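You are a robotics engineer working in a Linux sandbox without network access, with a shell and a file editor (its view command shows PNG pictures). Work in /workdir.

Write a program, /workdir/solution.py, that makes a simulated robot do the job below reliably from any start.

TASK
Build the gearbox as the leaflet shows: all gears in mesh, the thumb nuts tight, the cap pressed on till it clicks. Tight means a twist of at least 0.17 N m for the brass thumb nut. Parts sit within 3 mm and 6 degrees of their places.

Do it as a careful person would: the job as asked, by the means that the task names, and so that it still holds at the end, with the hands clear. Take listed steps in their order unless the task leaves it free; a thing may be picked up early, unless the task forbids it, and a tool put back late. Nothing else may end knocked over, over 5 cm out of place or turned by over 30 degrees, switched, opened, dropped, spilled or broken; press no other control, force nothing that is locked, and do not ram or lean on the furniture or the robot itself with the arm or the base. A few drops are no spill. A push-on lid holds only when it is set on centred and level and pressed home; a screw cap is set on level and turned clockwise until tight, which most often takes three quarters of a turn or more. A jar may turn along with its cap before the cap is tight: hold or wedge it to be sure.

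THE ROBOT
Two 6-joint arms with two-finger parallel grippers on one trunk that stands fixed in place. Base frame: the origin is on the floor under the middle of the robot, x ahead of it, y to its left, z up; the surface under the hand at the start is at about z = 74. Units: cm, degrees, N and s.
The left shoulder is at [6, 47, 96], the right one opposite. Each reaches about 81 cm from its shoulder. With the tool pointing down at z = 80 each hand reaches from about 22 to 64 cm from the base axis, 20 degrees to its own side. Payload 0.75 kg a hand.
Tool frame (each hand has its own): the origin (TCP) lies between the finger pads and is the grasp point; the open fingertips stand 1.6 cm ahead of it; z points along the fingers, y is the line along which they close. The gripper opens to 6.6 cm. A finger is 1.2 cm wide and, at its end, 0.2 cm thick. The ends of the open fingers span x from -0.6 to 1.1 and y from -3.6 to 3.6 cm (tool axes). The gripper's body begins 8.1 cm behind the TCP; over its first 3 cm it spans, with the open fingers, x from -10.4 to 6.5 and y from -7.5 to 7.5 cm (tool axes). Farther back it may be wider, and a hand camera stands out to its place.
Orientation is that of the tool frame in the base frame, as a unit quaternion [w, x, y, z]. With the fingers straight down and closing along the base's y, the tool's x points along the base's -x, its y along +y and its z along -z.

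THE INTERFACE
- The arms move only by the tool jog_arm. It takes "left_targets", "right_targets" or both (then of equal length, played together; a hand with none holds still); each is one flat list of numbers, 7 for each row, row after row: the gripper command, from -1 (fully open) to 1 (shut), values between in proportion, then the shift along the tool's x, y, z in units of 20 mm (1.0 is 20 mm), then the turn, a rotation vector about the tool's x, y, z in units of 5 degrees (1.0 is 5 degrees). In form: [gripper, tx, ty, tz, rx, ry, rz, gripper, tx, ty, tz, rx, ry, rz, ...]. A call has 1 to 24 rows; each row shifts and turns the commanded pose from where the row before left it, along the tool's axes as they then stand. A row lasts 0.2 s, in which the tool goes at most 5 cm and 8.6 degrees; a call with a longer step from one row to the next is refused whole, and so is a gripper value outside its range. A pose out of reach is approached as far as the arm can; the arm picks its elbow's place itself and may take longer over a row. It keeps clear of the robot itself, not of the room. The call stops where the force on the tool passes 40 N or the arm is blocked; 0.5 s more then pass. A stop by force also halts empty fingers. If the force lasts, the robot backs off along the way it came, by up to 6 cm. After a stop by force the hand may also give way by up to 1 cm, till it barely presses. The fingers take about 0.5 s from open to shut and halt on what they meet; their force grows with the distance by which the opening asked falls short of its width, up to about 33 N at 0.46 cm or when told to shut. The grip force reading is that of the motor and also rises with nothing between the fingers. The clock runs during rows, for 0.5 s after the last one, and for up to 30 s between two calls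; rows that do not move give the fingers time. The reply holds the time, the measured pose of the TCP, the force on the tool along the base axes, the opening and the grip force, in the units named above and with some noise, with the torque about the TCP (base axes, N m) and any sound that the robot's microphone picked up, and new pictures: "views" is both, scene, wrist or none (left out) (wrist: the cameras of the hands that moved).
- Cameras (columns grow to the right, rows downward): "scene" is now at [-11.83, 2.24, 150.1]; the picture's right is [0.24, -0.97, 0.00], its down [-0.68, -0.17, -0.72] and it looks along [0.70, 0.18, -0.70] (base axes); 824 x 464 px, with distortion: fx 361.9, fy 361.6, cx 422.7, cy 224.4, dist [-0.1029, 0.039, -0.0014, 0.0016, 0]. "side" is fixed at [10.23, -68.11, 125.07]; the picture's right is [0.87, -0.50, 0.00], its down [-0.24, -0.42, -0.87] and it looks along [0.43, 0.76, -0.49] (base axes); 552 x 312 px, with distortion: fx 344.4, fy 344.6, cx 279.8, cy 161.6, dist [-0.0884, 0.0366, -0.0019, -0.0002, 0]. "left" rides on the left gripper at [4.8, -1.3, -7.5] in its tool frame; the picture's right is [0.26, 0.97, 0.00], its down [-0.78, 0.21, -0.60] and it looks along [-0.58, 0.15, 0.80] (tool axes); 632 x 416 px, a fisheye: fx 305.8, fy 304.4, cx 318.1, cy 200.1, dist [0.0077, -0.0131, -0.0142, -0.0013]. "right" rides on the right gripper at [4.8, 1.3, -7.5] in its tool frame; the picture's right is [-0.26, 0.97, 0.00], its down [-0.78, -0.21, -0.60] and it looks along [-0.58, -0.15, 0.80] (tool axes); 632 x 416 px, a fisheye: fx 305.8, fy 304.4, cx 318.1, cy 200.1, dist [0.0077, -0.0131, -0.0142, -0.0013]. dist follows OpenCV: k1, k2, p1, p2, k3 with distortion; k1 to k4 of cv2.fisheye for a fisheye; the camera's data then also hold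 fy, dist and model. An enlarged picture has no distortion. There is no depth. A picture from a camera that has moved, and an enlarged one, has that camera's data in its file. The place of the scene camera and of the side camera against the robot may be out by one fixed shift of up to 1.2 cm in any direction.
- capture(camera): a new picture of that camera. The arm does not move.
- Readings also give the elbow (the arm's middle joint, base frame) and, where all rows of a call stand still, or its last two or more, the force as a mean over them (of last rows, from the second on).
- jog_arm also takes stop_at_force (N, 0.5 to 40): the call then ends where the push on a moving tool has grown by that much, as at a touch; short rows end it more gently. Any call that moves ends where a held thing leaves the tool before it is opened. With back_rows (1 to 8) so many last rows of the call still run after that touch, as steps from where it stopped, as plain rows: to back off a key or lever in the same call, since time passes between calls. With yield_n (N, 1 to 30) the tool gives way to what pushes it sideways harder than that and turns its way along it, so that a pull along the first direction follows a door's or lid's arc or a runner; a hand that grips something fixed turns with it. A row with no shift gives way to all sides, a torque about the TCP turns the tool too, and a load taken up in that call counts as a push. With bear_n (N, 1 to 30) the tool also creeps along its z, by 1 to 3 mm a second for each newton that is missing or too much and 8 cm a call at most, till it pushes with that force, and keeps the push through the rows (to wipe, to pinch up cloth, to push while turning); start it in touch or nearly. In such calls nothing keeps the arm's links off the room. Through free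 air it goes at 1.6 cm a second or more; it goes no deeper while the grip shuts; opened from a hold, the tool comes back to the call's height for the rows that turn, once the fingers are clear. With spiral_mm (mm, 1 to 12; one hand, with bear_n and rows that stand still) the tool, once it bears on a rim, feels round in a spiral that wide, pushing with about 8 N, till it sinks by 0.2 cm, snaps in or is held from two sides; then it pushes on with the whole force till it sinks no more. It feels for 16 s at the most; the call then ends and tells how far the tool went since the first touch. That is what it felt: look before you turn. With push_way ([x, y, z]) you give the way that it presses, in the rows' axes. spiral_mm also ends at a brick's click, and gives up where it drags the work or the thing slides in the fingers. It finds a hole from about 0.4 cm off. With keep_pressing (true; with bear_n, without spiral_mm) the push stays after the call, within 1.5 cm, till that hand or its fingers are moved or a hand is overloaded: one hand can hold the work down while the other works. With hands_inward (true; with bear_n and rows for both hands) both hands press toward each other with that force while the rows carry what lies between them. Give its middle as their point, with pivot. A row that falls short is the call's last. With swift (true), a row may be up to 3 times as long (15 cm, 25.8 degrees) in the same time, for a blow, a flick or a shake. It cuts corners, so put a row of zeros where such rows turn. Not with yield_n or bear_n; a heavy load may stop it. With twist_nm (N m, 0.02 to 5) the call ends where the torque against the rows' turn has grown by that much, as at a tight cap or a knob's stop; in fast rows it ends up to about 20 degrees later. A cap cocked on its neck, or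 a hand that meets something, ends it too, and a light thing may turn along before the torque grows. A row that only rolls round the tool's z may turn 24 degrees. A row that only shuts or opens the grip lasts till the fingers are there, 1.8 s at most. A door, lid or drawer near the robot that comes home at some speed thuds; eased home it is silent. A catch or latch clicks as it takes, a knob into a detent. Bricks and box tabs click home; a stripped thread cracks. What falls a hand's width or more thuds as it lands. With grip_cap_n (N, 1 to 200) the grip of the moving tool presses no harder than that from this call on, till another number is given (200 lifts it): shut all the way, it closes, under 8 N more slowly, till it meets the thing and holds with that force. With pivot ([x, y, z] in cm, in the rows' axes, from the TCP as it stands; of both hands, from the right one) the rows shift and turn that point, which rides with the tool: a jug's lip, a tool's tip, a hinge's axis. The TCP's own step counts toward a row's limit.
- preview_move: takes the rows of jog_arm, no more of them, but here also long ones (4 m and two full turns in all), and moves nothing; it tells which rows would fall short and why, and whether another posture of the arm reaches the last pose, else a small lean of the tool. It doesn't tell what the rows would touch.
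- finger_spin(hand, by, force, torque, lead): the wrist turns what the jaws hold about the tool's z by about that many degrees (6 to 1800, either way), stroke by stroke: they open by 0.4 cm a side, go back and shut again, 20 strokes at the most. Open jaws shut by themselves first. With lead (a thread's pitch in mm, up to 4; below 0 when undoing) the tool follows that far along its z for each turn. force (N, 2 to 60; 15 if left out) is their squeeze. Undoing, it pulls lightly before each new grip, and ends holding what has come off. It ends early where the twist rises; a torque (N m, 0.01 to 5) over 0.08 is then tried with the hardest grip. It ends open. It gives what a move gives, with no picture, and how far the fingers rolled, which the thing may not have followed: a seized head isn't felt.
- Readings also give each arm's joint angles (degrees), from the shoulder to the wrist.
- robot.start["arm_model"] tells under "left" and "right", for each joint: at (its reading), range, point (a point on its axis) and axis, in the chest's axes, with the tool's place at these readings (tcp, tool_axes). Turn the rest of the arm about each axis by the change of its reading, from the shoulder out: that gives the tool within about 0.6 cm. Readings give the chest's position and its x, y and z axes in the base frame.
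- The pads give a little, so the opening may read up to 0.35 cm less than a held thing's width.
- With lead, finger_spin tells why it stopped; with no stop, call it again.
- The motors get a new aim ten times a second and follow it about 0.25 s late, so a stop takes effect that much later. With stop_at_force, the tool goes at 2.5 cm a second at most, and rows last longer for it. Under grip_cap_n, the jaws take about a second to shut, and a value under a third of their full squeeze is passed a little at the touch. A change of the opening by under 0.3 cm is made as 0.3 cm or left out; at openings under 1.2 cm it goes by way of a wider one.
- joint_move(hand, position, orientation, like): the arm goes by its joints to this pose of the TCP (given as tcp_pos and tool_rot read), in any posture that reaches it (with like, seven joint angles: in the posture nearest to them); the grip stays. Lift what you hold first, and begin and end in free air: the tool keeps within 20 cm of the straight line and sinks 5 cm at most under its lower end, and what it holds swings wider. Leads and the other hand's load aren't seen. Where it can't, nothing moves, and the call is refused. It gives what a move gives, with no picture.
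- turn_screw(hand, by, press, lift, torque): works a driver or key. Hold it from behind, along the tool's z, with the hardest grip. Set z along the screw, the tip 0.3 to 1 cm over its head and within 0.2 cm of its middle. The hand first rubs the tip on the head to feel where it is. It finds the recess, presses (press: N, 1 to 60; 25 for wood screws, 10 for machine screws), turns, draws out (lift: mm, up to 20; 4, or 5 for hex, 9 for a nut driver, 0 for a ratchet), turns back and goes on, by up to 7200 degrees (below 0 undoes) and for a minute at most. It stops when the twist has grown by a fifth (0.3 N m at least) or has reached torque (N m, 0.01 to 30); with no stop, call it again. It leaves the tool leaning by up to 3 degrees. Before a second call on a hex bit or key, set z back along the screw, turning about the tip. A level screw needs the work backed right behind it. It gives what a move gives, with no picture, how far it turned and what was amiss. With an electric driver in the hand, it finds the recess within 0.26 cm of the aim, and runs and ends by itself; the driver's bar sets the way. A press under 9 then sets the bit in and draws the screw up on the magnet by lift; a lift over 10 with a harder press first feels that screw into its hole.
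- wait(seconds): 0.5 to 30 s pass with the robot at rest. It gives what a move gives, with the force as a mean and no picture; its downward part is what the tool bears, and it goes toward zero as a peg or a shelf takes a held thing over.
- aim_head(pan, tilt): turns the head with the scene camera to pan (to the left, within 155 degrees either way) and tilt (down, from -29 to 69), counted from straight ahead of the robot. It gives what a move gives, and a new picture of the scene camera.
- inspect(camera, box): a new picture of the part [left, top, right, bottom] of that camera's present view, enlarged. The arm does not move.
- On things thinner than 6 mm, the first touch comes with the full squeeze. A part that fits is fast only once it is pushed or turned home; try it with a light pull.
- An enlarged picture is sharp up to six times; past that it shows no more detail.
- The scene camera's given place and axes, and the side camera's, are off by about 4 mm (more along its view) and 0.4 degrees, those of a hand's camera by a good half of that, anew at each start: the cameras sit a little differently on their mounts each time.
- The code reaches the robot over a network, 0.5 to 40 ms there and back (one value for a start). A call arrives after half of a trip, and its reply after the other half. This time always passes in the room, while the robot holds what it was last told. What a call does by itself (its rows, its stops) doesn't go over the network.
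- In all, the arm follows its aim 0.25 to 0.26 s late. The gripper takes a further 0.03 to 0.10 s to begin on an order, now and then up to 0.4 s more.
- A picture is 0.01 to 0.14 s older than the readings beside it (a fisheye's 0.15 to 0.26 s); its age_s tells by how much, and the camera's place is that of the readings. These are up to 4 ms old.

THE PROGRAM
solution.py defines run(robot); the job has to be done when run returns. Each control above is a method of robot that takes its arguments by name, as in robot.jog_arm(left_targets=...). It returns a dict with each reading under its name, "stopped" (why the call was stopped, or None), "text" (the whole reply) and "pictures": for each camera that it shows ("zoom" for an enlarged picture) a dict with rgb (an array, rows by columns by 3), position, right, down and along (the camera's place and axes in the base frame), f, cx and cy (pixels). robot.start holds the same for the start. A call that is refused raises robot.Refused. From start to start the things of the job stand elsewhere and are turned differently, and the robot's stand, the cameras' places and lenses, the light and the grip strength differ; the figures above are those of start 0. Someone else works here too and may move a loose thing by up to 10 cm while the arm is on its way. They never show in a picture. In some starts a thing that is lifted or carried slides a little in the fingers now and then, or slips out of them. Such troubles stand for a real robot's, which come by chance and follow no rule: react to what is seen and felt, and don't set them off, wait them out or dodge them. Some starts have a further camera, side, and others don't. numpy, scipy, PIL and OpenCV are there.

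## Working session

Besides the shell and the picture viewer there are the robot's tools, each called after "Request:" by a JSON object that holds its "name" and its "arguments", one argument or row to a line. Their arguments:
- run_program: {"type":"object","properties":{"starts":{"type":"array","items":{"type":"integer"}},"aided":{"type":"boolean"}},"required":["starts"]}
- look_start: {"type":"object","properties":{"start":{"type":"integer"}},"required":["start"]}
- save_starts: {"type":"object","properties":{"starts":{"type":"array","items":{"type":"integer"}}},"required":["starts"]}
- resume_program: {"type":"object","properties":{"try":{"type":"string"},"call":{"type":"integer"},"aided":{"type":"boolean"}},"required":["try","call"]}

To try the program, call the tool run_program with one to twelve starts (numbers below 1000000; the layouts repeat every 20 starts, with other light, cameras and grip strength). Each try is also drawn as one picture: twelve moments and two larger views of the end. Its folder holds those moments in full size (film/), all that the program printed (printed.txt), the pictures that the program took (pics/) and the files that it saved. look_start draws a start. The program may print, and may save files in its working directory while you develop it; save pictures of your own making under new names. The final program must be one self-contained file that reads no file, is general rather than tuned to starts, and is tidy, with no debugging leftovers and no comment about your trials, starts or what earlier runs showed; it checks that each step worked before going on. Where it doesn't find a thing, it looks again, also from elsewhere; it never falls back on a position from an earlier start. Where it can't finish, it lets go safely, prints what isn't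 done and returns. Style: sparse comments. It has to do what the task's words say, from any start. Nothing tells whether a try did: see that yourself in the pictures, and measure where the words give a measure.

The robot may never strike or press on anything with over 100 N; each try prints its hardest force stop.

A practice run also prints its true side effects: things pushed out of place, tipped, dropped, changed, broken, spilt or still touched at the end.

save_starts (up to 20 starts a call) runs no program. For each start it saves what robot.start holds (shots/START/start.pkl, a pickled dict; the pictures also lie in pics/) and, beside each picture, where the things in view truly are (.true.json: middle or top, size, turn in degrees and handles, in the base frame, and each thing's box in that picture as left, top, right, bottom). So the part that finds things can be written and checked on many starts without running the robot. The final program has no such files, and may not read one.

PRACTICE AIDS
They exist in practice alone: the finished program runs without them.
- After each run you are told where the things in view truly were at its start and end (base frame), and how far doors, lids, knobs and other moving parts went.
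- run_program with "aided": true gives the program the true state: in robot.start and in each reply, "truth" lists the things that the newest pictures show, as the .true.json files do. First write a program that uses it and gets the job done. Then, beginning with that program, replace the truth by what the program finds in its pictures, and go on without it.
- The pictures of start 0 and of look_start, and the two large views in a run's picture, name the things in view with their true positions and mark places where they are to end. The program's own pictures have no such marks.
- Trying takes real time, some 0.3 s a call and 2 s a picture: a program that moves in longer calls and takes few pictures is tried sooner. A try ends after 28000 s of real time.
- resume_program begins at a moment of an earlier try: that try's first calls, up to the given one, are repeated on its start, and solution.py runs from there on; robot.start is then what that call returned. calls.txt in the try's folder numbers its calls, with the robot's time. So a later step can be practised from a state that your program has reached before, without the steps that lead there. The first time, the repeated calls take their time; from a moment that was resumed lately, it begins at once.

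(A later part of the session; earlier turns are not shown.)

```bash
cd /workdir && cat src/c_view.py src/d_arm.py
```

```text
def camera_pose(picture):
    axes = np.column_stack([picture['right'], picture['down'], picture['along']])
    return pose(picture['position'], Rotation.from_matrix(axes).as_matrix())


def enlarge(robot, camera, lens, middle, half):
    """An enlarged picture `half` to either side of `middle`, both given in the plane 1 cm before the camera."""
    size = np.array(lens['rgb'].shape[1::-1])
    ends = np.array([[middle[0] + k * half, middle[1], 1] for k in (-1, 1)])
    K = np.array([[lens['f'], 0, lens['cx']], [0, lens.get('fy', lens['f']), lens['cy']], [0, 0, 1.0]])
    if lens.get('model') == 'fisheye':
        uv = cv2.fisheye.distortPoints(ends[None, :, :2].copy(), K, np.array(lens['dist'], float))[0]
    else:
        uv = cv2.projectPoints(ends, np.zeros(3), np.zeros(3), K, np.array(lens.get('dist', np.zeros(5)), float))[0][:, 0]
    extent = np.array([np.clip(abs(uv[1, 0] - uv[0, 0]) / 2, 25, size[0] / 2), 6])
    centre = np.clip(uv.mean(0), extent, size - extent)
    return robot.inspect(camera=camera, box=np.r_[centre - extent, centre + extent].astype(int).tolist())['pictures']['zoom']


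def panorama(robot, tilt=55):
    """The whole work area in one large picture, pieced together from enlargements of the head camera."""
    lens = robot.aim_head(pan=0, tilt=tilt)['pictures']['scene']
    f, size = 1700.0, np.array([2100, 800])
    total, weight = np.zeros((*size[::-1], 3), np.float32), np.zeros((*size[::-1], 1), np.float32)
    for middle in [(x, y) for x in (0, -0.4, 0.4) for y in (-0.113, 0.113)]:
        tile = enlarge(robot, 'scene', lens, middle, 0.225)
        k = f / tile['f']
        M = np.array([[k, 0, size[0] / 2 - k * tile['cx']], [0, k, size[1] / 2 - k * tile['cy']]])
        share = np.minimum.outer(*[np.minimum(np.arange(n), np.arange(n)[::-1]) for n in tile['rgb'].shape[:2]])
        image = cv2.warpAffine(np.float32(tile['rgb']), M, size, flags=cv2.INTER_CUBIC, borderMode=cv2.BORDER_REPLICATE)
        share = cv2.warpAffine(np.float32(share), M, size)[..., None]
        total, weight = total + image * share, weight + share
    rgb = np.uint8((total / np.maximum(weight, 1e-3)).clip(0, 255))
    return View(rgb, f, size / 2, camera_pose(tile))


class View:
    """An enlarged (pinhole) picture and the pose of its camera."""

    def __init__(self, rgb, f, centre, T):
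        self.rgb, self.f, self.centre, self.T = rgb, f, np.array(centre, float), T
        self.size = np.array(self.rgb.shape[1::-1])
        self.image = cv2.GaussianBlur(np.float32(self.rgb / 255.0) ** 0.75 * 255, (0, 0), 0.8)
        self.masked = np.zeros(self.rgb.shape[:2], np.uint8)

    def crop(self, point, radius):
        uv, half = self.project(point), radius * self.f / norm(point - self.T[:3, 3]) + 20
        lo = np.clip(uv - half, 0, self.size - 16).astype(int)
        hi = np.clip(uv + half, lo + 16, self.size).astype(int)
        return View(self.rgb[lo[1]:hi[1], lo[0]:hi[0]], self.f, self.centre - lo, self.T)

    def project(self, P):
        Q = apply(inv(self.T), P)
        return self.centre + self.f * Q[..., :2] / np.maximum(Q[..., 2:], 0.5)

    def on_level(self, uv, z):
        ray = self.T[:3, :3] @ np.r_[(np.asarray(uv) - self.centre) / self.f, 1]
        return self.T[:3, 3] + ray * (z - self.T[2, 3]) / ray[2]

    def cover(self, solids, T, margin):
        """Leaves out what lies behind these solids."""
        for solid in solids:
            outline = cv2.convexHull(np.int32(self.project(apply(T, solid.corners)).clip(-9000, 9000)))
            cv2.fillPoly(self.masked, [outline], 1)
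            cv2.polylines(self.masked, [outline], True, 1, int(2 * margin * self.f / 10) + 1)

    def shows(self, uv, margin=4):
        ok = ((uv > margin) & (uv < self.size - 1 - margin)).all(1)
        cell = np.rint(uv[ok]).astype(int)
        ok[ok] = self.masked[cell[:, 1], cell[:, 0]] == 0
        return ok

    def visible(self, parts, T, others=()):
        """Edge points and tangents, in the frame T, of `parts` (shape, pose in T) that the camera sees."""
        eye = apply(inv(T), self.T[:3, 3])
        found = []
        for shape, S in parts:
            P, D = shape.edges(apply(inv(S), eye))
            found.append(np.c_[apply(S, P), D @ S[:3, :3].T])
        found = np.vstack(found)
        found = found[self.shows(self.project(apply(T, found[:, :3])))]
        for shape, S in list(parts) + [(shape, inv(T) @ W) for shape, W in others]:
            found = found[~shape.hides(apply(inv(S), found[:, :3]), apply(inv(S), eye))]
        return found[:, :3], found[:, 3:]

    def normals(self, P, D, T):
        uv = self.project(apply(T, P))
        d = self.project(apply(T, P + 0.01 * D)) - uv
        return uv, d[:, ::-1] * [1, -1] / (np.hypot(*d.T)[:, None] + 1e-9)

    def profiles(self, uv, normal, reach):
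        """Colour contrast across each edge point, from -reach to reach pixels."""
        line = uv[:, None] + np.arange(-reach - 1, reach + 2)[None, :, None] * normal[:, None]
        along = (normal[:, ::-1] * [1, -1])[:, None]
        colour = sum(cv2.remap(self.image, np.float32(line + k * along), None, cv2.INTER_LINEAR,
                               borderMode=cv2.BORDER_REPLICATE) for k in (-1.5, 0, 1.5)) / 3
        return np.linalg.norm(colour[:, 2:] - colour[:, :-2], axis=2) / 2

    def nearest_edges(self, uv, normal, reach):
        g = self.profiles(uv, normal, reach + 1)
        left, mid, right = g[:, :-2], g[:, 1:-1], g[:, 2:]
        place = np.arange(-reach, reach + 1) + ((left - right) / np.minimum(2 * (left - 2 * mid + right), -1e-6)).clip(-1, 1)
        strength = (mid >= left) * (mid > right) * mid ** 2 / (mid ** 2 + 6 ** 2)
        best = np.argmax(strength * np.exp(-(place / reach) ** 2 * 1.5), 1)
        rows = np.arange(len(uv))
        return place[rows, best], strength[rows, best]

    def edge_maps(self, blur):
        """For eight directions, how near each pixel is to a sharp edge facing that way."""
        gx, gy = cv2.Sobel(self.image, -1, 1, 0) / 8, cv2.Sobel(self.image, -1, 0, 1) / 8
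        xx, xy, yy = (gx * gx).sum(2), (gx * gy).sum(2), (gy * gy).sum(2)
        power, angle = xx + yy, np.arctan2(2 * xy, xx - yy)
        strength = power / (power + 7 ** 2) * (self.masked == 0)
        maps = []
        for k in range(8):
            m = np.float32(strength * np.maximum(np.cos(angle - k * np.pi / 4), 0) ** 2)
            m = cv2.dilate(m, np.ones((blur, blur), np.uint8))
            maps.append(cv2.GaussianBlur(m, (0, 0), blur / 2) - 0.5 * cv2.blur(m, (6 * blur + 1, 6 * blur + 1)))
        return np.array(maps)

    def search(self, parts, guesses, reach, others=(), level=False, keep=3):
        """The best poses found by sliding each guess up to `reach` cm across the picture."""
        scale = self.f / norm(guesses[0][:3, 3] - self.T[:3, 3])
        stride = int(np.clip(round(reach * scale / 18), 2, 4))
        maps = self.edge_maps(stride + 1 | 1)
        span = int(reach * scale / stride + 1)
        pad = span * stride + 2
        maps = np.pad(maps, ((0, 0), (pad, pad), (pad, pad)))
        ranked = []
        for T in guesses:
            P, D = self.visible(parts, T, others)
            if len(P) < 12:
                continue
            uv, normal = self.normals(P, D, T)
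            facing = np.rint(np.arctan2(normal[:, 1], normal[:, 0]) / np.pi * 8).astype(int) % 8
            score = np.zeros((2 * span + 1, 2 * span + 1), np.float32)
            for k, (u, v) in zip(facing, np.rint(uv).astype(int) + 2):
                score += maps[k, v:v + 2 * span * stride + 1:stride, u:u + 2 * span * stride + 1:stride]
            score /= len(P) + 10
            middle = apply(T, P.mean(0))
            for _ in range(2):
                v, u = np.unravel_index(score.argmax(), score.shape)
                shift = (np.array([u, v]) - span) * stride
                if level:
                    move = pose(self.on_level(self.project(middle) + shift, middle[2]) - middle)
                else:
                    move = self.T @ nudge(np.degrees([0, 0, 0, -shift[1], shift[0], 0]) / self.f) @ inv(self.T)
                ranked.append((score[v, u], move @ T))
                score[max(v - 2, 0):v + 3, max(u - 2, 0):u + 3] = -1
        return [T for _, T in sorted(ranked, key=lambda item: -item[0])[:keep]]

    def refine(self, parts, T, sigma, others=(), prior=None, reaches=(9, 6, 4, 3, 2)):
        """Fits the edges to the picture, held to `prior` by `sigma`. The support is the share of edges found."""
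        prior = T if prior is None else prior
        stiffness = np.diag(1 / np.asarray(sigma, float) ** 2)
        for i, reach in enumerate(reaches):
            if i % 2 == 0:
                P, D = self.visible(parts, T, others)
            if len(P) < 12:
                return Fit(T, 0.0, np.zeros((6, 6)))
            uv, normal = self.normals(P, D, T)
            miss, strength = self.nearest_edges(uv, normal, reach)
            J = np.column_stack([((self.project(apply(T @ nudge(e), P)) - uv) * normal).sum(1) * 1e3
                                 for e in np.eye(6) * 1e-3])
            away, step = offset(inv(prior) @ T), np.zeros(6)
            for _ in range(4):
                w = strength / (1 + ((miss - J @ step) / (0.25 * reach)) ** 2) ** 2 * 40 / max(len(P), 120)
                step = np.linalg.solve(J.T @ (J * w[:, None]) + stiffness, J.T @ (w * miss) - stiffness @ away)
            T = T @ nudge(step)
        return Fit(T, np.sum(strength * np.exp(-(miss - J @ step) ** 2 / 1.5)) / (len(P) + 5), J.T @ (J * w[:, None]))

    def locate(self, parts, guesses, reach, sigma, others=(), level=False, keep=3):
        fits = [self.refine(parts, T, sigma, others) for T in self.search(parts, guesses, reach, others, level, keep)]
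        return max(fits, key=lambda fit: fit.support, default=Fit(guesses[0], 0.0, np.zeros((6, 6))))



class Setback(Exception):
    """A step went wrong and has to be tried afresh."""


def tool_down(yaw, lean=0.0):
    """The tool's axes with the camera looking along `yaw` and the fingers leaning that way."""
    return rot(Z * yaw) @ rot(-Y * lean) @ np.diag([-1.0, 1, -1])


def between(A, B, share):
    return pose(A[:3, 3] + share * (B[:3, 3] - A[:3, 3]), A[:3, :3] @ rot(share * rotvec(inv(A) @ B)))


class Chain:
    """The kinematics of one arm's six moving joints."""
    JOINTS = [0, 1, 3, 4, 5, 6]

    def __init__(self, model, chest):
        self.zero = np.array(model['at'])[self.JOINTS]
        self.range = np.array(model['range'])[self.JOINTS]
        self.points = np.array(model['point'])[self.JOINTS] + chest
        self.axes = np.array([a / np.linalg.norm(a) for a in np.array(model['axis'])[self.JOINTS]])
        self.tool = pose(np.array(model['tcp']) + chest, Rotation.from_matrix(np.array(model['tool_axes']).T).as_matrix())
        self.shoulder = self.points[1]
        self.length = norm(self.points[2] - self.points[1]) + norm(self.points[4] - self.points[2])
        self.hand = norm(self.tool[:3, 3] - self.points[4])
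        self.hand_of_roll = np.sign(self.axes[5] @ self.tool[:3, 2])

    def forward(self, q):
        """The tool's pose, its Jacobian and the places of the joints."""
        R, t, axes, points = np.eye(3), np.zeros(3), [], []
        for axis, point, angle in zip(self.axes, self.points, q - self.zero):
            axes.append(R @ axis)
            points.append(R @ point + t)
            R = R @ rot(axis * angle)
            t = points[-1] - R @ point
        T, axes, points = pose(t, R) @ self.tool, np.array(axes), np.array(points)
        return T, np.vstack([np.radians(np.cross(axes, T[:3, 3] - points)).T, axes.T]), points

    def inverse(self, goal, q):
        for _ in range(40):
            T, J, _ = self.forward(q)
            step = np.linalg.solve(J.T @ J + 1e-5 * np.eye(6), J.T @ difference(goal, T))
            q = q + step * min(1, 15 / (np.abs(step).max() + 1e-9))
            if np.abs(step).max() < 1e-3:
                break
        return q

    def stretch(self, T):
        """How far the wrist is from the shoulder with the tool at T."""
        return norm(T[:3, 3] - self.hand * T[:3, 2] - self.shoulder)


class Arm:
    """One arm, steered in joint space against the slack that friction gives each joint."""
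    STIFFNESS = np.array([3.75, 3.75, 5.4, 1.5, 1.5, 1.5])

    def __init__(self, robot, side):
        self.robot, self.side = robot, side
        self.chain = Chain(robot.start['arm_model'][side], np.array(robot.start['chest position']))
        self.error = np.zeros(15)
        self.slack = np.array([[-0.15, -1.5, -0.3, -0.25, -0.35, -0.25], [0.15, 0.4, 0.45, 0.25, 0.15, 0.25]])
        self.grip, self.held = -1.0, None
        self.read(robot.start)
        self.lens = robot.start['pictures'][side]
        self.mount = inv(self.told) @ camera_pose(self.lens)
        self.command = self.q.copy()
        self.sent = self.chain.forward(self.q)[0]

    def read(self, reply):
        self.reply = reply
        self.gap = reply[self.side + '_finger_gap']
        w, x, y, z = reply[self.side + '_tool_rot']
        self.told = pose(reply[self.side + '_tcp_pos'], Rotation.from_quat([x, y, z, w]).as_matrix())
        q = np.array(reply[self.side + '_joint angles'])[Chain.JOINTS]
        T, J, _ = self.chain.forward(q)
        weight = np.repeat([100, 20], 3)
        self.q = q + np.linalg.lstsq(np.vstack([J * weight[:, None], 25 * np.eye(6)]),
                                     np.r_[difference(self.told, T) * weight, np.zeros(6)], rcond=None)[0]

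    @property
    def tool(self):
        return pose(self.error[12:]) @ self.chain.forward(self.q + self.error[:6])[0]

    def camera(self, q, error):
        return pose(error[12:]) @ self.chain.forward(q + error[:6])[0] @ nudge(error[6:12]) @ self.mount

    def look(self, point, radius):
        """An enlarged picture of everything within `radius` of `point`."""
        self.send([self.command])
        T = self.camera(self.q, self.error)
        p = apply(inv(T), point)
        picture = enlarge(self.robot, self.side, self.lens, p / p[2], radius * norm(p) / p[2] ** 2)
        view = View(picture['rgb'], picture['f'], (picture['cx'], picture['cy']), T)
        view.cover(hand_solids(round(self.gap, 1))[:4], self.tool, 0.12)
        return view

    def azimuth(self, p):
        return bearing_of(p - self.chain.shoulder)

    def distance(self, p):
        return np.linalg.norm(p[..., :2] - self.chain.shoulder[:2], axis=-1)

    def stretch(self, T):
        return self.chain.stretch(pose(-self.error[12:]) @ T)

    def open(self, gap):
        self.grip = float(np.clip(1 - gap / 3.3, -1, 1))
        self.send([self.command])

    def shut(self):
        self.grip = 1.0
        self.send([self.command] * 2)

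    def joints_for(self, T, near):
        return self.chain.inverse(pose(-self.error[12:]) @ T, near + self.error[:6]) - self.error[:6]

    def send(self, commands, **options):
        rows = []
        for q in commands:
            goal, start = self.chain.forward(q)[0], self.sent
            d = offset(inv(start) @ goal)
            count = int(max(norm(d[:3]) / 4.9, norm(d[3:]) / 8.5)) + 1
            for k in range(count):
                T = between(start, goal, (k + 1) / count)
                rows.append(np.r_[self.grip, offset(inv(self.sent) @ T) / np.repeat([2, 5], 3)])
                self.sent = T
        self.command = np.array(commands[-1])
        for k in range(0, len(rows), 24):
            targets = {self.side + '_targets': np.ravel(rows[k:k + 24]).tolist()}
            self.read(self.robot.jog_arm(views='none', **targets, **options))
            if self.reply['stopped'] or 'out of reach' in self.reply['text']:
                self.command, self.sent = self.q.copy(), self.told
                raise Setback(self.reply['stopped'] or 'the arm fell short')

    def follow(self, path, gain=0.4):
        """Runs through joint targets, leading each joint by its slack, and learns that slack."""
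        command, last, run, commands = self.command, self.q, np.zeros(6), []
        for q in path:
            step = np.where(np.abs(q - last) > 0.08, q - last, 0)
            run = np.where(step * run < 0, 0, run) + step
            command = np.where(step != 0, q + np.where(step > 0, self.slack[1], self.slack[0]), command)
            last = last + step
            commands.append(command)
        self.send(commands)
        for side, sign in enumerate((-1, 1)):
            self.slack[side] += (run * sign > 0.2) * gain * (command - self.q - self.slack[side])

    def move(self, *goals, pace=3.5):
        path, q, start = [], self.q, self.tool
        for goal in goals:
            d = offset(inv(start) @ goal)
            count = int(max(norm(d[:3]) / pace, norm(d[3:]) / 7.5)) + 1
            for k in range(count):
                q = self.joints_for(between(start, goal, (k + 1) / count), q)
                path.append(q)
            start = goal
        self.follow(path)

    def shift(self, d, rows=1):
        goal = pose(d) @ self.sent
        self.send([self.chain.inverse(between(self.sent, goal, (k + 1) / rows), self.command) for k in range(rows)])

    def jump(self, T):
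        q = self.joints_for(T, self.q)
        T = self.chain.forward(q)[0]
        x, y, z, w = Rotation.from_matrix(T[:3, :3]).as_quat()
        self.read(self.robot.joint_move(hand=self.side, position=T[:3, 3].tolist(), orientation=[w, x, y, z],
                                        like=np.insert(q, 2, 0).tolist()))
        self.command, self.sent = q, T

    def miss(self, point, target):
        """How far beside `target` the shoulder joint alone would lower `point` of the tool, and its height over it."""
        T, J, _ = self.chain.forward(self.q + self.error[:6])
        way = J[:3, 1] + np.cross(np.radians(J[3:, 1]), T[:3, :3] @ point)
        d = target - apply(self.tool, point)
        return d - way * d[2] / way[2], -d[2]

    def line_up(self, goal, point, tolerance, height=1.1):
        """Brings `point` of the tool to rest over the place that it has with the tool at `goal`."""
        target = apply(goal, point)
        slope = Z + heading(self.azimuth(target)) * (self.chain.shoulder[2] - target[2]) / self.distance(target)
        hover = pose(height * slope) @ goal
        for _ in range(4):
            if self.miss(point, target)[1] < height + 0.8:
                self.move(pose(1.5 * Z) @ hover, pace=1.5)
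            self.move(hover, pace=1.5)
            for count in range(16):
                miss, over = self.miss(point, target)
                log('   line', miss[:2] * 10, round(over * 10, 1))  #dbg
                if over < 0.06:
                    break
                if over > height + 0.6:
                    self.shift(miss - (over - height) * slope)
                elif norm(miss) < tolerance + 0.006 * count:
                    return
                else:
                    self.shift(miss * min(1, 0.5 + 0.04 / norm(miss)))
            height += 0.2
        raise Setback('the hand does not come to rest in line')

    def over(self, goal, point):
        return (apply(self.tool, point) - apply(goal, point))[2]

    def dip(self, goal, point, spare, beyond):
        """Lowers `point` to within `spare` of its height at `goal` by the shoulder alone, which keeps it in line."""
        middle, play = self.slack.mean(0), 0.2 * np.ptp(self.slack, axis=0)
        command = self.q + np.clip(self.command - self.q, middle - play, middle + play)
        command[1] = self.command[1]
        for _ in range(4):
            over = self.over(goal, point)
            if over < spare:
                break
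            command[1] -= max(over + beyond, 0.3) / self.chain.forward(self.q)[1][2, 1]
            self.send([command])
        log(' dip', (apply(self.tool, point) - apply(goal, point)) * 10)  #dbg
        return self.over(goal, point)

    def push(self, goal, point, force):
        """Shifts `point` toward its place at `goal`, with each joint wound up for a plumb push of `force` on top."""
        q = self.joints_for(pose(apply(goal, point) - apply(self.tool, point)) @ self.tool, self.q)
        share = np.clip((q - self.q) / 0.4, -1, 1)
        share[1] = 1
        torque = np.degrees(self.chain.forward(q)[1][2]) / 100 * force
        command = q + self.slack.mean(0) + np.ptp(self.slack, axis=0) / 2 * share - torque / self.STIFFNESS
        self.send(np.linspace(self.command, command, 3)[1:])

    def lower(self, goal, point, force, stride=0.6, stray=1.0):
        """Goes straight down to `goal`, pushing up to `force` on what resists. Gives how far short it ends."""
        push, step, short = 0.0, stride, self.over(goal, point)
        for _ in range(24):
            if short < 0.08 or norm((apply(self.tool, point) - apply(goal, point))[:2]) > stray:
                break
            self.push(pose(max(short - step, -0.1) * Z) @ goal, point, push)
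            before, short = short, self.over(goal, point)
            log('   lower', push, (apply(self.tool, point) - apply(goal, point)) * 10, self.reply[self.side + '_contact_force'])  #dbg
            step = stride if before - short > 0.25 else 0.1
            if before - short < 0.1:
                if push >= force or self.reply[self.side + '_contact_force'][2] > 34:
                    break
                push = min(push + 3, force)
        return short

    def relax(self):
        self.send(np.linspace(self.command, self.q + self.slack.mean(0), 3)[1:])

    def rise(self, height):
        self.move(pose(1.2 * Z) @ self.tool, pose(height * Z) @ self.tool, pace=1.5)

    def roll(self, angle, pace=23.0, **options):
        """Turns the last joint alone, clockwise as seen along the fingers. Tells whether it got to the end."""
        count = int(abs(angle) / pace) + 1
        rows = [self.grip, 0, 0, 0, 0, 0, angle / count / 5] * count
        self.read(self.robot.jog_arm(views='none', **{self.side + '_targets': rows}, **options))
        if self.reply['stopped']:
            self.command, self.sent = self.q.copy(), self.told
        else:
            self.sent = self.sent @ pose(yaw=angle)
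            self.command = self.command + np.eye(6)[5] * angle * self.chain.hand_of_roll
        return not self.reply['stopped']
```

```bash
cd /workdir && cat src/e_table.py src/f_rig.py src/g_bench.py
```

```text
def opened(mask, rows, columns):
    return cv2.morphologyEx(np.uint8(mask), cv2.MORPH_OPEN, np.ones((rows, columns), np.uint8))


class Chart:
    """A picture of the table redrawn as seen from straight above."""
    CELL, CORNER, SIZE = 0.25, np.array([18.0, -60.0]), (230, 480)
    # hue and its tolerance, least and most saturation, least and most brightness against the table
    TINTS = dict(base=(0, 180, 0, 0.2, 0.3, 0.92), ring=(222, 22, 0.25, 1, 0.3, 9), cover=(0, 180, 0, 0.18, 1.0, 9),
                 sun=(44, 14, 0.62, 1, 0.3, 9), planet=(19, 12, 0.4, 1, 0.3, 9), crank=(0, 14, 0.25, 1, 0.5, 9),
                 bearing=(0, 16, 0.27, 1, 0.55, 9), cap=(130, 40, 0.2, 1, 0.3, 9), nut=(39, 16, 0.66, 1, 0.3, 9))

    def __init__(self, view, table):
        self.view, self.table = view, table
        self.cells = np.moveaxis(np.indices(self.SIZE), 0, -1) * self.CELL + self.CORNER
        self.smooth = cv2.GaussianBlur(view.rgb, (0, 0), 1.0)
        self.wood = np.median(self.colours(0)[60:160, 160:360].reshape(-1, 3), 0)
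        self.leaflet = self.behind_leaflets()
        bare = self.tinted(0, 38, 13, 0.11, 0.62, 0.5, 1.25) | self.tinted(0, 0, 180, 0, 0.2, 0.93, 1.25)
        labels = cv2.connectedComponents(opened(bare & ~self.leaflet, 5, 5), connectivity=4)[1]
        self.bare = labels == np.bincount(labels[60:160, 160:360].ravel(), minlength=2)[1:].argmax() + 1

    def colours(self, height):
        uv = self.view.project(np.dstack([self.cells, np.full(self.SIZE, self.table + height)]))
        return cv2.remap(self.smooth, np.float32(uv), None, cv2.INTER_LINEAR)

    def tinted(self, height, hue, tolerance, pale, vivid, dark, bright):
        balanced = np.float32(self.colours(height) / self.wood * (1, 0.89, 0.71))
        h, s, v = cv2.split(cv2.cvtColor(balanced, cv2.COLOR_RGB2HSV))
        return (np.abs(wrap(h - hue)) <= tolerance) & (s >= pale) & (s <= vivid) & (v > dark) & (v < bright)

    def behind_leaflets(self):
        """The cells beyond the long thin shadows at the leaflets' feet."""
        dark = np.uint8(self.tinted(0, 0, 180, 0, 1, 0.01, 0.45) & (self.cells[..., 0] > 48))
        lines = cv2.HoughLinesP(dark - opened(dark, 8, 8), 1, np.pi / 360, 60, minLineLength=72, maxLineGap=5)
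        feet = np.zeros(self.SIZE, np.uint8)
        for u0, v0, u1, v1 in [] if lines is None else lines.reshape(-1, 4):
            if abs(v1 - v0) < 0.2 * abs(u1 - u0):
                more = np.array([u1 - u0, v1 - v0]) / np.hypot(u1 - u0, v1 - v0) * 30
                cv2.line(feet, np.int32((u0, v0) - more).tolist(), np.int32((u1, v1) + more).tolist(), 1)
        return np.maximum.accumulate(feet) > 0

    def raster(self, outlines, margin):
        mask = np.zeros(self.SIZE, np.uint8)
        for outline in outlines:
            hull = cv2.convexHull(np.int32((np.asarray(outline)[:, :2] - self.CORNER)[:, ::-1] / self.CELL))
            cv2.fillPoly(mask, [hull], 1)
            cv2.polylines(mask, [hull], True, 1, int(2 * margin / self.CELL) + 1)
        return mask > 0

    def clutter(self, known, area):
        """Points on the highest things that would fit the patches which no `known` points explain."""
        eye = self.view.T[:3, 3]
        shadows = [eye + (P - eye) * (self.table - eye[2]) / (P[:, 2:] - eye[2]) for P in known]
        patch = opened(~self.bare & ~self.leaflet & ~self.raster(shadows, 1.3) & area, 7, 7)
        points, standing = [np.zeros((0, 3))], patch > 0
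        for height in np.arange(1, 16, 2.0):
            k = (eye[2] - self.table) / (eye[2] - self.table - height)
            cell = np.float32((eye[:2] + (self.cells - eye[:2]) * k - self.CORNER) / self.CELL)
            standing &= cv2.remap(patch, cell[..., 1], cell[..., 0], cv2.INTER_NEAREST) > 0
            cells = self.cells[::4, ::4][standing[::4, ::4]]
            points.append(np.c_[cells, np.full(len(cells), self.table + height + 0.5)])
        feet = self.cells[:, ::6][np.diff(self.leaflet[:, ::6], axis=0, prepend=False)]
        points += [np.c_[feet + (0.35 * height, 0), np.full(len(feet), self.table + height)] for height in range(1, 30, 2)]
        return np.vstack(points)

    def candidates(self, kind, foot, taken):
        """Middles of the patches that have the part's colour and size, the likeliest first."""
        shape = SHAPES[kind]
        mask = np.float32(self.tinted(foot + min(shape.height, 1.2), *self.TINTS[kind]))
        n = int((1.3 * shape.radius + 1) / self.CELL)
        r = np.hypot(*np.indices((2 * n + 1, 2 * n + 1)) - n) / n
        score = cv2.GaussianBlur(cv2.filter2D(mask, -1, (1 - 2 * r ** 2) * (r < 1) / n ** 2), (0, 0), 1.5)
        peaks = (score == cv2.dilate(score, np.ones((n | 1, n | 1), np.uint8))) & (score > 0.02)
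        rim = (r > 0.75) & (r < 1)
        peaks &= (cv2.filter2D(np.float32(self.bare), -1, rim / rim.sum()) > (0.08 if foot else 0.4)) & ~self.leaflet
        for centre, radius in taken:
            peaks &= np.linalg.norm(self.cells - centre[:2], axis=2) > radius
        ranked = sorted(zip(self.cells[peaks], score[peaks]), key=lambda peak: -peak[1])
        return [(np.r_[p, self.table + foot], s) for p, s in ranked]

    def find(self, kind, count, foot=0.0, taken=()):
        """Poses of up to `count` upright parts of one kind, outside the circles `taken`."""
        shape, period, fits, found = SHAPES[kind], PERIODS[kind], [], []
        for p, tint in self.candidates(kind, foot, taken)[:2 * count + 5]:
            guesses = [pose(p, yaw=a) @ pose(-shape.middle) for a in np.arange(0, max(period, 1), min(6, period / 4) or 1)]
            view = self.view.crop(p + Z * shape.height / 2, shape.radius + shape.height / 2 + 2.5)
            sigma = [1, 1, 1 if kind == 'base' else 0.01, 0.3, 0.3, 5 if period else 0.01]
            fit = view.locate(alone(kind), guesses, 2.2 if shape.radius > 2 else 1.2, sigma, level=True)
            fits.append((fit.support + 0.3 * min(tint, 0.5), fit.T))
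        for quality, T in sorted(fits, key=lambda fit: -fit[0]):
            if quality > 0.55 and all(norm(T[:3, 3] - other[:3, 3]) > 1.5 for other in found):
                found.append(T)
        return found[:count]


class Rig:
    """A Kalman filter over both arms' joint and camera errors and the pose of the gearbox base."""
    SPREAD = np.array([1.2, 0.5, 0.5, 3.3, 2.2, 3.5, 0.2, 0.2, 0.2, 0.3, 0.3, 0.3, 0.5, 0.4, 0.15])

    def __init__(self, arms, base):
        self.arms = arms
        self.state = np.r_[np.zeros(30), base[:3, 3], yaw_of(base)]
        self.covariance = np.diag(np.r_[self.SPREAD, self.SPREAD, 1, 1, 1, 1] ** 2)
        self.random = np.random.default_rng(0)

    def errors(self, arm, state):
        return state[15 * self.arms.index(arm):][:15]

    @property
    def base(self):
        return pose(self.state[30:33], yaw=self.state[33])

    def loosen(self, shift, turn):
        self.covariance[30:, 30:] += np.diag([shift, shift, 0, turn]) ** 2

    def update(self, predict, measured, information):
        noise = np.linalg.inv(information + 1e-3 * np.eye(6)) + np.diag(np.repeat([0.02, 0.06], 3) ** 2)
        x, back = self.state, inv(measured)
        for _ in range(4):
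            miss = offset(back @ predict(x))
            H = np.column_stack([(offset(back @ predict(x + e)) - miss) * 100 for e in np.eye(34) / 100])
            gain = self.covariance @ H.T @ np.linalg.inv(H @ self.covariance @ H.T + noise)
            x = self.state - gain @ (miss + H @ (self.state - x))
        self.state, self.covariance = x, self.covariance - gain @ H @ self.covariance
        self.covariance = (self.covariance + self.covariance.T) / 2
        for arm in self.arms:
            arm.error = self.errors(arm, x)

    def see_base(self, arm, view, parts, others=()):
        """Finds the base with `parts` on it in a hand camera's picture and learns from it."""
        def predict(x):
            return inv(arm.camera(arm.q, self.errors(arm, x))) @ pose(x[30:33], yaw=x[33])

        expected = view.T @ predict(self.state)
        guesses = [view.T @ predict(x) for x in self.random.multivariate_normal(self.state, self.covariance, 200)]
        shift, turn = np.std([offset(inv(expected) @ T) for T in guesses], 0).reshape(2, 3).max(1)
        guesses = [expected] + guesses[:int(6 * turn ** 2)]
        sigma = np.repeat([0.3 + shift, 1 + turn], 3)
        reaches = (14, 12, 9, 9, 6, 4, 3, 2) if turn > 1 else (9, 6, 4, 3, 2)
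        fits = [view.refine(parts, T, sigma, others, reaches=reaches)
                for T in view.search(parts, guesses, min(0.6 + 2 * shift, 4), others, keep=8 if turn > 1 else 2)]
        fit = max(fits, key=lambda fit: fit.support, default=None)
        if fit is None or fit.support < 0.45:
            return None
        self.update(predict, inv(view.T) @ fit.T, fit.information)
        self.fit = fit  #dbg
        view.T = arm.camera(arm.q, arm.error)
        return fit.support

    def see_fingers(self, arm, view):
        parts = [(finger, np.eye(4)) for finger in fingers(arm.gap)]
        view.masked[:] = 0
        fit = view.locate(parts, [arm.tool], 0.8, np.repeat([0.3, 0.5], 3))
        self.fit = fit  #dbg
        if fit.support > 0.4:
            self.update(lambda x: inv(nudge(self.errors(arm, x)[6:12]) @ arm.mount), inv(view.T) @ fit.T, fit.information)
        return fit.support


COUNTS = dict(ring=1, cover=1, sun=1, crank=1, planet=3, bearing=4, cap=1, nut=3)
WIDTHS = dict(bearing=2.2, ring=1.43, planet=2.2, sun=1.9, cover=1.58, nut=2.35, crank=1.48, cap=2.0)
PINCH = np.array([0.3, 0, TIP])
PEDESTAL = 1.2
LEANS = (0, 7, 14, 20, 25, 30)
PLATFORM = np.array([(x, y, z + 4 * (abs(y) > 38)) for y in np.arange(-60, 60, 1.5)
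                     for x, z in ((17.6, 79), (17.6, 81), (17.6, 83.4), (15.6, 83.4), (13, 83.4), (10, 83.4))])
Plan = namedtuple('Plan', 'cost arm hand target')


def grips(kind):
    """Where the fingertips may take a part, as poses in its frame; they close along y."""
    if kind == 'ring':
        return [pose(5.885 * heading(a) + 0.45 * Z, yaw=a + side) for a in range(5, 360, 10) for side in (90, -90)]
    if kind == 'cover':
        return [pose(2.5 * heading(a) + 1.3 * Z, yaw=a + side) for a in (0, 120, 240) for side in (0, 180)]
    if kind == 'crank':
        return [pose((2.4, 0, 0.12), yaw=side) for side in (0, 180)]
    height = dict(bearing=0.05, planet=1.35, sun=3.4, nut=0.25, cap=0.25)[kind]
    return [pose(yaw=a) @ pose((-PINCH[0] * (kind == 'nut'), 0, height)) for a in range(0, 360, 15)]


def hand_on(grip, lean):
    return grip @ pose(0.4 * abs(np.sin(np.radians(lean))) * Z, tool_down(0, lean)) @ pose(-PINCH)


def tool_yaw(T):
    return bearing_of(T[:3, 1]) - 90


def turns(T, period):
    return [T @ pose(yaw=a) for a in range(0, 360, period or 15)]


def effort(distance):
    """Roughly how awkward it is to work that far from a shoulder."""
    return (np.maximum(distance - 52, 0) / 8) ** 2 + np.maximum(distance - 63, 0) ** 2 / 2


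def outside(outline, points):
    """How far points lie outside the convex hull of an outline, seen from above."""
    sides = ConvexHull(outline[:, :2]).equations
    return (points[:, :2] @ sides[:, :2].T + sides[:, 2]).max(1)


class Part:
    """A part and its pose: on the table while loose, on the base once fitted."""

    def __init__(self, kind, T):
        self.kind, self.T, self.shape = kind, T, SHAPES[kind]

    @property
    def place(self):
        return self.T[:3, 3]

    @property
    def points(self):
        return apply(self.T, self.shape.points[::3])


class Bench:
    """What lies where, and how the arms get about, look, take and let go."""

    def __init__(self, robot):
        self.robot = robot
        self.arms = [Arm(robot, 'left'), Arm(robot, 'right')]
        self.loose, self.fitted, self.clutter = [], [], np.zeros((0, 3))
        self.rig = self.busy = self.strip = self.load = None

    @property
    def table(self):
        return self.rig.base[2, 3]

    @property
    def assembly(self):
        return alone('base') + [(part.shape, part.T) for part in self.fitted]

    def assembly_points(self):
        return np.vstack([apply(self.rig.base @ T, shape.points[::2]) for shape, T in self.assembly])

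    def surroundings(self, skip=None):
        return np.vstack([PLATFORM, self.clutter] + [part.points for part in self.loose if part is not skip])

    def obstacles(self, skip=None):
        return np.vstack([self.assembly_points(), self.surroundings(skip)])

    def rest_pose(self, arm):
        return pose((20, np.sign(arm.chain.shoulder[1]) * 40, 105), tool_down(0))

    def use(self, arm):
        """Clears the other arm out of the way."""
        if self.busy not in (None, arm):
            self.travel(self.busy, self.rest_pose(self.busy))
        self.busy = arm

    def start(self):
        for arm in self.arms:
            arm.jump(self.rest_pose(arm))
        view = panorama(self.robot)
        base = Chart(view, 74).find('base', 1)[0]
        self.rig = Rig(self.arms, base)
        for arm in self.arms:
            self.calibrate(arm)
        self.head = self.rig.base @ inv(base) @ view.T
        self.survey(view)

    def calibrate(self, arm):
        self.use(arm)
        arm.grip, middle, seen = -0.3, self.rig.base[:3, 3] + Z, 0
        azimuth = arm.azimuth(middle)
        for turn, lean in [(0, 25), (35, 24), (-35, 24), (0, 6)] * 2:
            poses = [pose(middle - back * heading(azimuth + 0.6 * turn) + 14 * Z, tool_down(azimuth + turn, lean))
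                     for back in range(7, 30)]
            arm.move(min(poses, key=lambda T: arm.stretch(T) > 56))
            seen += self.rig.see_base(arm, arm.look(middle, 11), self.assembly) is not None
            if seen == 4:
                break
        arm.open(2.4)
        support = self.rig.see_fingers(arm, arm.look(apply(arm.tool, (0.3, 0, 0.5)), 3.2))
        log('calibrated', arm.side, seen, round(support, 2), arm.error, self.rig.state[30:])  #dbg

    def survey(self, view=None):
        """Finds all that lies loose on the table."""
        if view is None:
            self.use(None)
            view = panorama(self.robot)
        view.T = self.head
        chart, self.loose = Chart(view, self.table), []
        taken = [(self.rig.base[:3, 3], 7.5)]
        for kind, count in COUNTS.items():
            count -= sum(part.kind == kind for part in self.fitted)
            for T in chart.find(kind, count, PEDESTAL * (kind == 'bearing'), taken) if count else []:
                self.loose.append(Part(kind, T))
                taken.append((T[:3, 3], min(SHAPES[kind].radius, 2) + 0.5))
        known = [self.assembly_points()] + [part.points for part in self.loose]
        if self.strip is None:
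            spots = [part.place for part in self.loose if part.kind == 'bearing']
            self.strip = np.vstack([np.c_[circle(2.3, p, 8), np.full(8, self.table)] for p in spots])
            self.top = chart.raster([np.vstack(known)], 0)
        area = chart.raster([np.vstack([chart.cells[self.top] + (0, y) for y in (0, 22)])], 1)
        self.clutter = chart.clutter(known + [self.strip], area)
        self.chart = chart
        log('survey', [(p.kind, p.place[:2].round(1).tolist()) for p in self.loose])  #dbg

    def clearance(self, T, solids, points):
        near = points[np.abs(points[:, :2] - T[:2, 3]).max(1) < 20]
        P = apply(inv(T), near[near[:, 2] > min(apply(T, s.corners)[:, 2].min() for s in solids) - 0.05])
        return min(solid.distance(P).min() for solid in solids) if len(P) else 9.0

    def strain(self, arm, T, gap, points):
        """How awkward a pose of the tool is: far out, twisted or close to things."""
        stretch, twist = arm.stretch(T), abs(wrap(tool_yaw(T) - arm.azimuth(T[:3, 3])))
        if stretch > 58 or twist > 140:
            return np.inf
        room = self.clearance(T, hand_solids(round(gap, 1)), points)
        return max(stretch - 53, 0) ** 2 / 8 + 0.3 * (twist / 90) ** 2 + 0.3 * max(1.5 - room, 0) + 8 * max(0.45 - room, 0)

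    def plan(self, part, targets, leans=LEANS):
        """The least awkward way to take a part and to bring it to one of the target poses."""
        points, width, known = self.obstacles(part), WIDTHS[part.kind], {}

        def strain(arm, T, gap):
            key = (arm.side, gap, np.rint(T * 50 + 0.123).astype(int).tobytes())
            if key not in known:
                known[key] = self.strain(arm, T, gap, points)
            return known[key]

        best = Plan(np.inf, None, None, None)
        for arm in self.arms:
            for lean in leans:
                for hand in [hand_on(grip, lean) for grip in grips(part.kind)]:
                    first = 0.6 * (lean / 20) ** 2 + strain(arm, part.T @ hand, width + 1.3)
                    for target in targets if first < best.cost else []:
                        cost = first + strain(arm, target @ hand, width + 0.7)
                        if cost < best.cost:
                            best = Plan(cost, arm, hand, target)
        return best

    def travel(self, arm, goal):
        """Up, across and down to `goal`, no higher than needed."""
        start, points = arm.tool, self.obstacles(self.load)
        solids = hand_solids(round(max(arm.gap, 3.3 * (1 - arm.grip)), 1))
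        if self.load:
            edges = self.load.shape.points
            solids = solids + [Solid(apply(arm.held, np.vstack([edges, edges * (1, 1, 0)])[::3]))]
        a, b = (wrap(tool_yaw(T) - arm.azimuth(T[:3, 3])) for T in (start, goal))
        swing = b - a + wrap(arm.azimuth(goal[:3, 3]) - arm.azimuth(start[:3, 3]))
        untwisted = pose(goal[:3, 3], rot(-swing * Z) @ goal[:3, :3])
        way = []
        for share in np.linspace(0, 1, int(max(norm(goal[:3, 3] - start[:3, 3]) / 3.4, abs(swing) / 7.2)) + 2):
            T = between(start, untwisted, share)
            way.append(pose(T[:3, 3], rot(share * swing * Z) @ T[:3, :3]))
        for level in min(start[2, 3], goal[2, 3]) + np.arange(0, 30, 1.0):
            raised = [pose(max(level - T[2, 3], 0) * Z) @ T for T in way]
            if all(self.clearance(pose(-1.2 * Z) @ T, solids, points) > 0.4 for T in raised[::-1]):
                break
        log(' travel', arm.side, goal[:3, 3], 'level', round(level, 1))  #dbg
        arm.move(*raised, goal)

    def see_base(self, arm, others=()):
        self.rig.loosen(0.3, 1.5)
        view = arm.look(self.rig.base[:3, 3] + 2.5 * Z, 7.5)
        before = self.rig.base  #dbg
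        support = self.rig.see_base(arm, view, self.assembly, others)
        log(' base', support, difference(self.rig.base, before)[[0, 1, 5]])  #dbg
        snap('base', view, self.assembly, self.rig.base, others)  #dbg
        if support is None:
            raise Setback('the base is not where it was')
        return view

    def spot(self, arm, part):
        """Measures a loose part with the hand camera."""
        shape, period = part.shape, PERIODS[part.kind]
        view = arm.look(apply(part.T, shape.middle + Z * shape.height / 2), max(shape.radius, shape.height / 2) + 1.3)
        guesses = [part.T @ pose(yaw=a) for a in (np.arange(-8, 9, 2) if period else [0])]
        fit = view.locate(alone(part.kind), guesses, 1.3, [0.5, 0.5, 0.15, 0.3, 0.3, 4 if period else 0.01], level=True)
        log(' spot', part.kind, round(fit.support, 2), difference(fit.T, part.T))  #dbg
        snap('spot', view, alone(part.kind), fit.T)  #dbg
        if fit.support < 0.4:
            raise Setback(f'the {part.kind} is not where it was')
        part.T = pose(fit.T[:3, 3], yaw=yaw_of(fit.T))

    def take(self, arm, goal, width):
        """Brings the tool down to `goal` and closes the fingers on something that wide."""
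        arm.line_up(goal, PINCH, 0.09)
        if arm.dip(goal, PINCH, 0.2, -0.05) > 0.4:
            raise Setback('the fingers do not get down')
        arm.shut()
        log(' gap', arm.gap, (apply(arm.tool, PINCH) - apply(goal, PINCH)) * 10)  #dbg
        if not -0.5 < arm.gap - width < 0.35:
            raise Setback('the fingers missed')

    def pick(self, part, plan):
        arm, width = plan.arm, WIDTHS[part.kind]
        log('PICK', part.kind, part.place, 'cost', plan.cost, arm.side, 'lean', tilt_of(-plan.hand), 'stretch', arm.stretch(part.T @ plan.hand), arm.stretch(plan.target @ plan.hand))  #dbg
        self.use(arm)
        arm.grip = 1 - (width + 1.3) / 3.3
        self.travel(arm, pose(4.5 * Z) @ part.T @ plan.hand)
        self.spot(arm, part)
        self.take(arm, part.T @ plan.hand, width)
        arm.held = inv(arm.tool) @ part.T
        arm.held[1, 3] = inv(plan.hand)[1, 3]
        self.load = part
        arm.move(pose(2.5 * Z) @ arm.tool, pace=1.5)

    def in_hand(self, arm):
        """Measures how the load sits in the fingers."""
        kind, shape = self.load.kind, self.load.shape
        view = arm.look(apply(arm.tool @ arm.held, shape.middle + Z * shape.height / 2), max(shape.radius, shape.height / 2) + 0.8)
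        swings = [(0, a, 0) for a in (-8, -4, 0, 4, 8)] + [(a, 0, 0) for a in (-6, -3, 3, 6)]
        guesses = [arm.tool @ pose(PINCH, rot(swing)) @ pose(-PINCH) @ arm.held for swing in swings]
        fit = view.locate(alone(kind), guesses, 0.6, [0.2, 0.2, 0.15, 3, 3, 4 if PERIODS[kind] else 0.01], keep=4)
        log(' hand', kind, round(fit.support, 2), arm.gap, difference(inv(arm.tool) @ fit.T, arm.held))  #dbg
        snap('hand', view, alone(kind), fit.T)  #dbg
        if fit.support < 0.35:
            raise Setback(f'the {kind} has slipped')
        arm.held = inv(arm.tool) @ fit.T

    def release(self, arm):
        arm.relax()
        arm.open(arm.gap + 1.0)
        self.load = None
        arm.rise(4.5)

    def put_down(self, arm, T):
        part = self.load
        self.travel(arm, pose(2 * Z) @ T @ inv(arm.held))
        self.in_hand(arm)
        arm.lower(pose(-0.1 * Z) @ T @ inv(arm.held), arm.held[:3, 3], 6)
        rest = arm.tool @ arm.held
        part.T = pose(np.r_[rest[:2, 3], self.table], yaw=yaw_of(rest))
        self.release(arm)

    def free_spots(self, part, goal, keep_off=()):
        """Bare places for a part from which it is easily brought to `goal`, the best first."""
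        bare = cv2.distanceTransform(np.uint8(self.chart.bare), cv2.DIST_L2, 5) * Chart.CELL
        inland = cv2.dilate(np.uint8(self.top), np.ones((13, 13), np.uint8)) > 0
        chosen = ((bare > part.shape.radius + 0.5) & inland)[::4, ::4]
        spots = self.chart.cells[::4, ::4][chosen]
        things = np.vstack([self.obstacles(part), self.strip])
        room = cKDTree(things[:, :2]).query(spots)[0]
        for outline in keep_off:
            room = np.minimum(room, outside(outline, spots))
        room -= part.shape.radius
        upright = 8 * (part.kind == 'nut')
        there = np.min([effort(np.maximum(arm.distance(spots), arm.distance(part.place))) for arm in self.arms], 0)
        onward = np.min([effort(np.maximum(arm.distance(spots), arm.distance(goal)) + upright) for arm in self.arms], 0)
        cost = there + onward + np.maximum(4.5 - room, 0) ** 2 / 5 + np.maximum(28 - spots[:, 0], 0) / 4
        cost += np.linalg.norm(spots - part.place[:2], axis=1) / 40
        best = []
        for k in np.argsort(cost):
            if room[k] > 1.2 and len(best) < 5 and all(norm(spots[k] - other[:2]) > 3 for other, _ in best):
                best.append((np.r_[spots[k], self.table], cost[k]))
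        return best

    def relay(self, part, goal, keep_off=()):
        """Sets a part down where it is out of the way and in easy reach."""
        options = []
        for spot, cost in self.free_spots(part, goal, keep_off):
            plan = self.plan(part, [pose(spot, yaw=yaw_of(part.T) + a) @ pose(-part.shape.middle) for a in range(0, 360, 15)])
            options.append((cost + plan.cost, plan))
        cost, plan = min(options, key=lambda option: option[0], default=(np.inf, None))
        if cost == np.inf:
            return False
        log('RELAY', part.kind, plan.target[:2, 3], cost)  #dbg
        self.pick(part, plan)
        self.put_down(plan.arm, plan.target)
        return True
```

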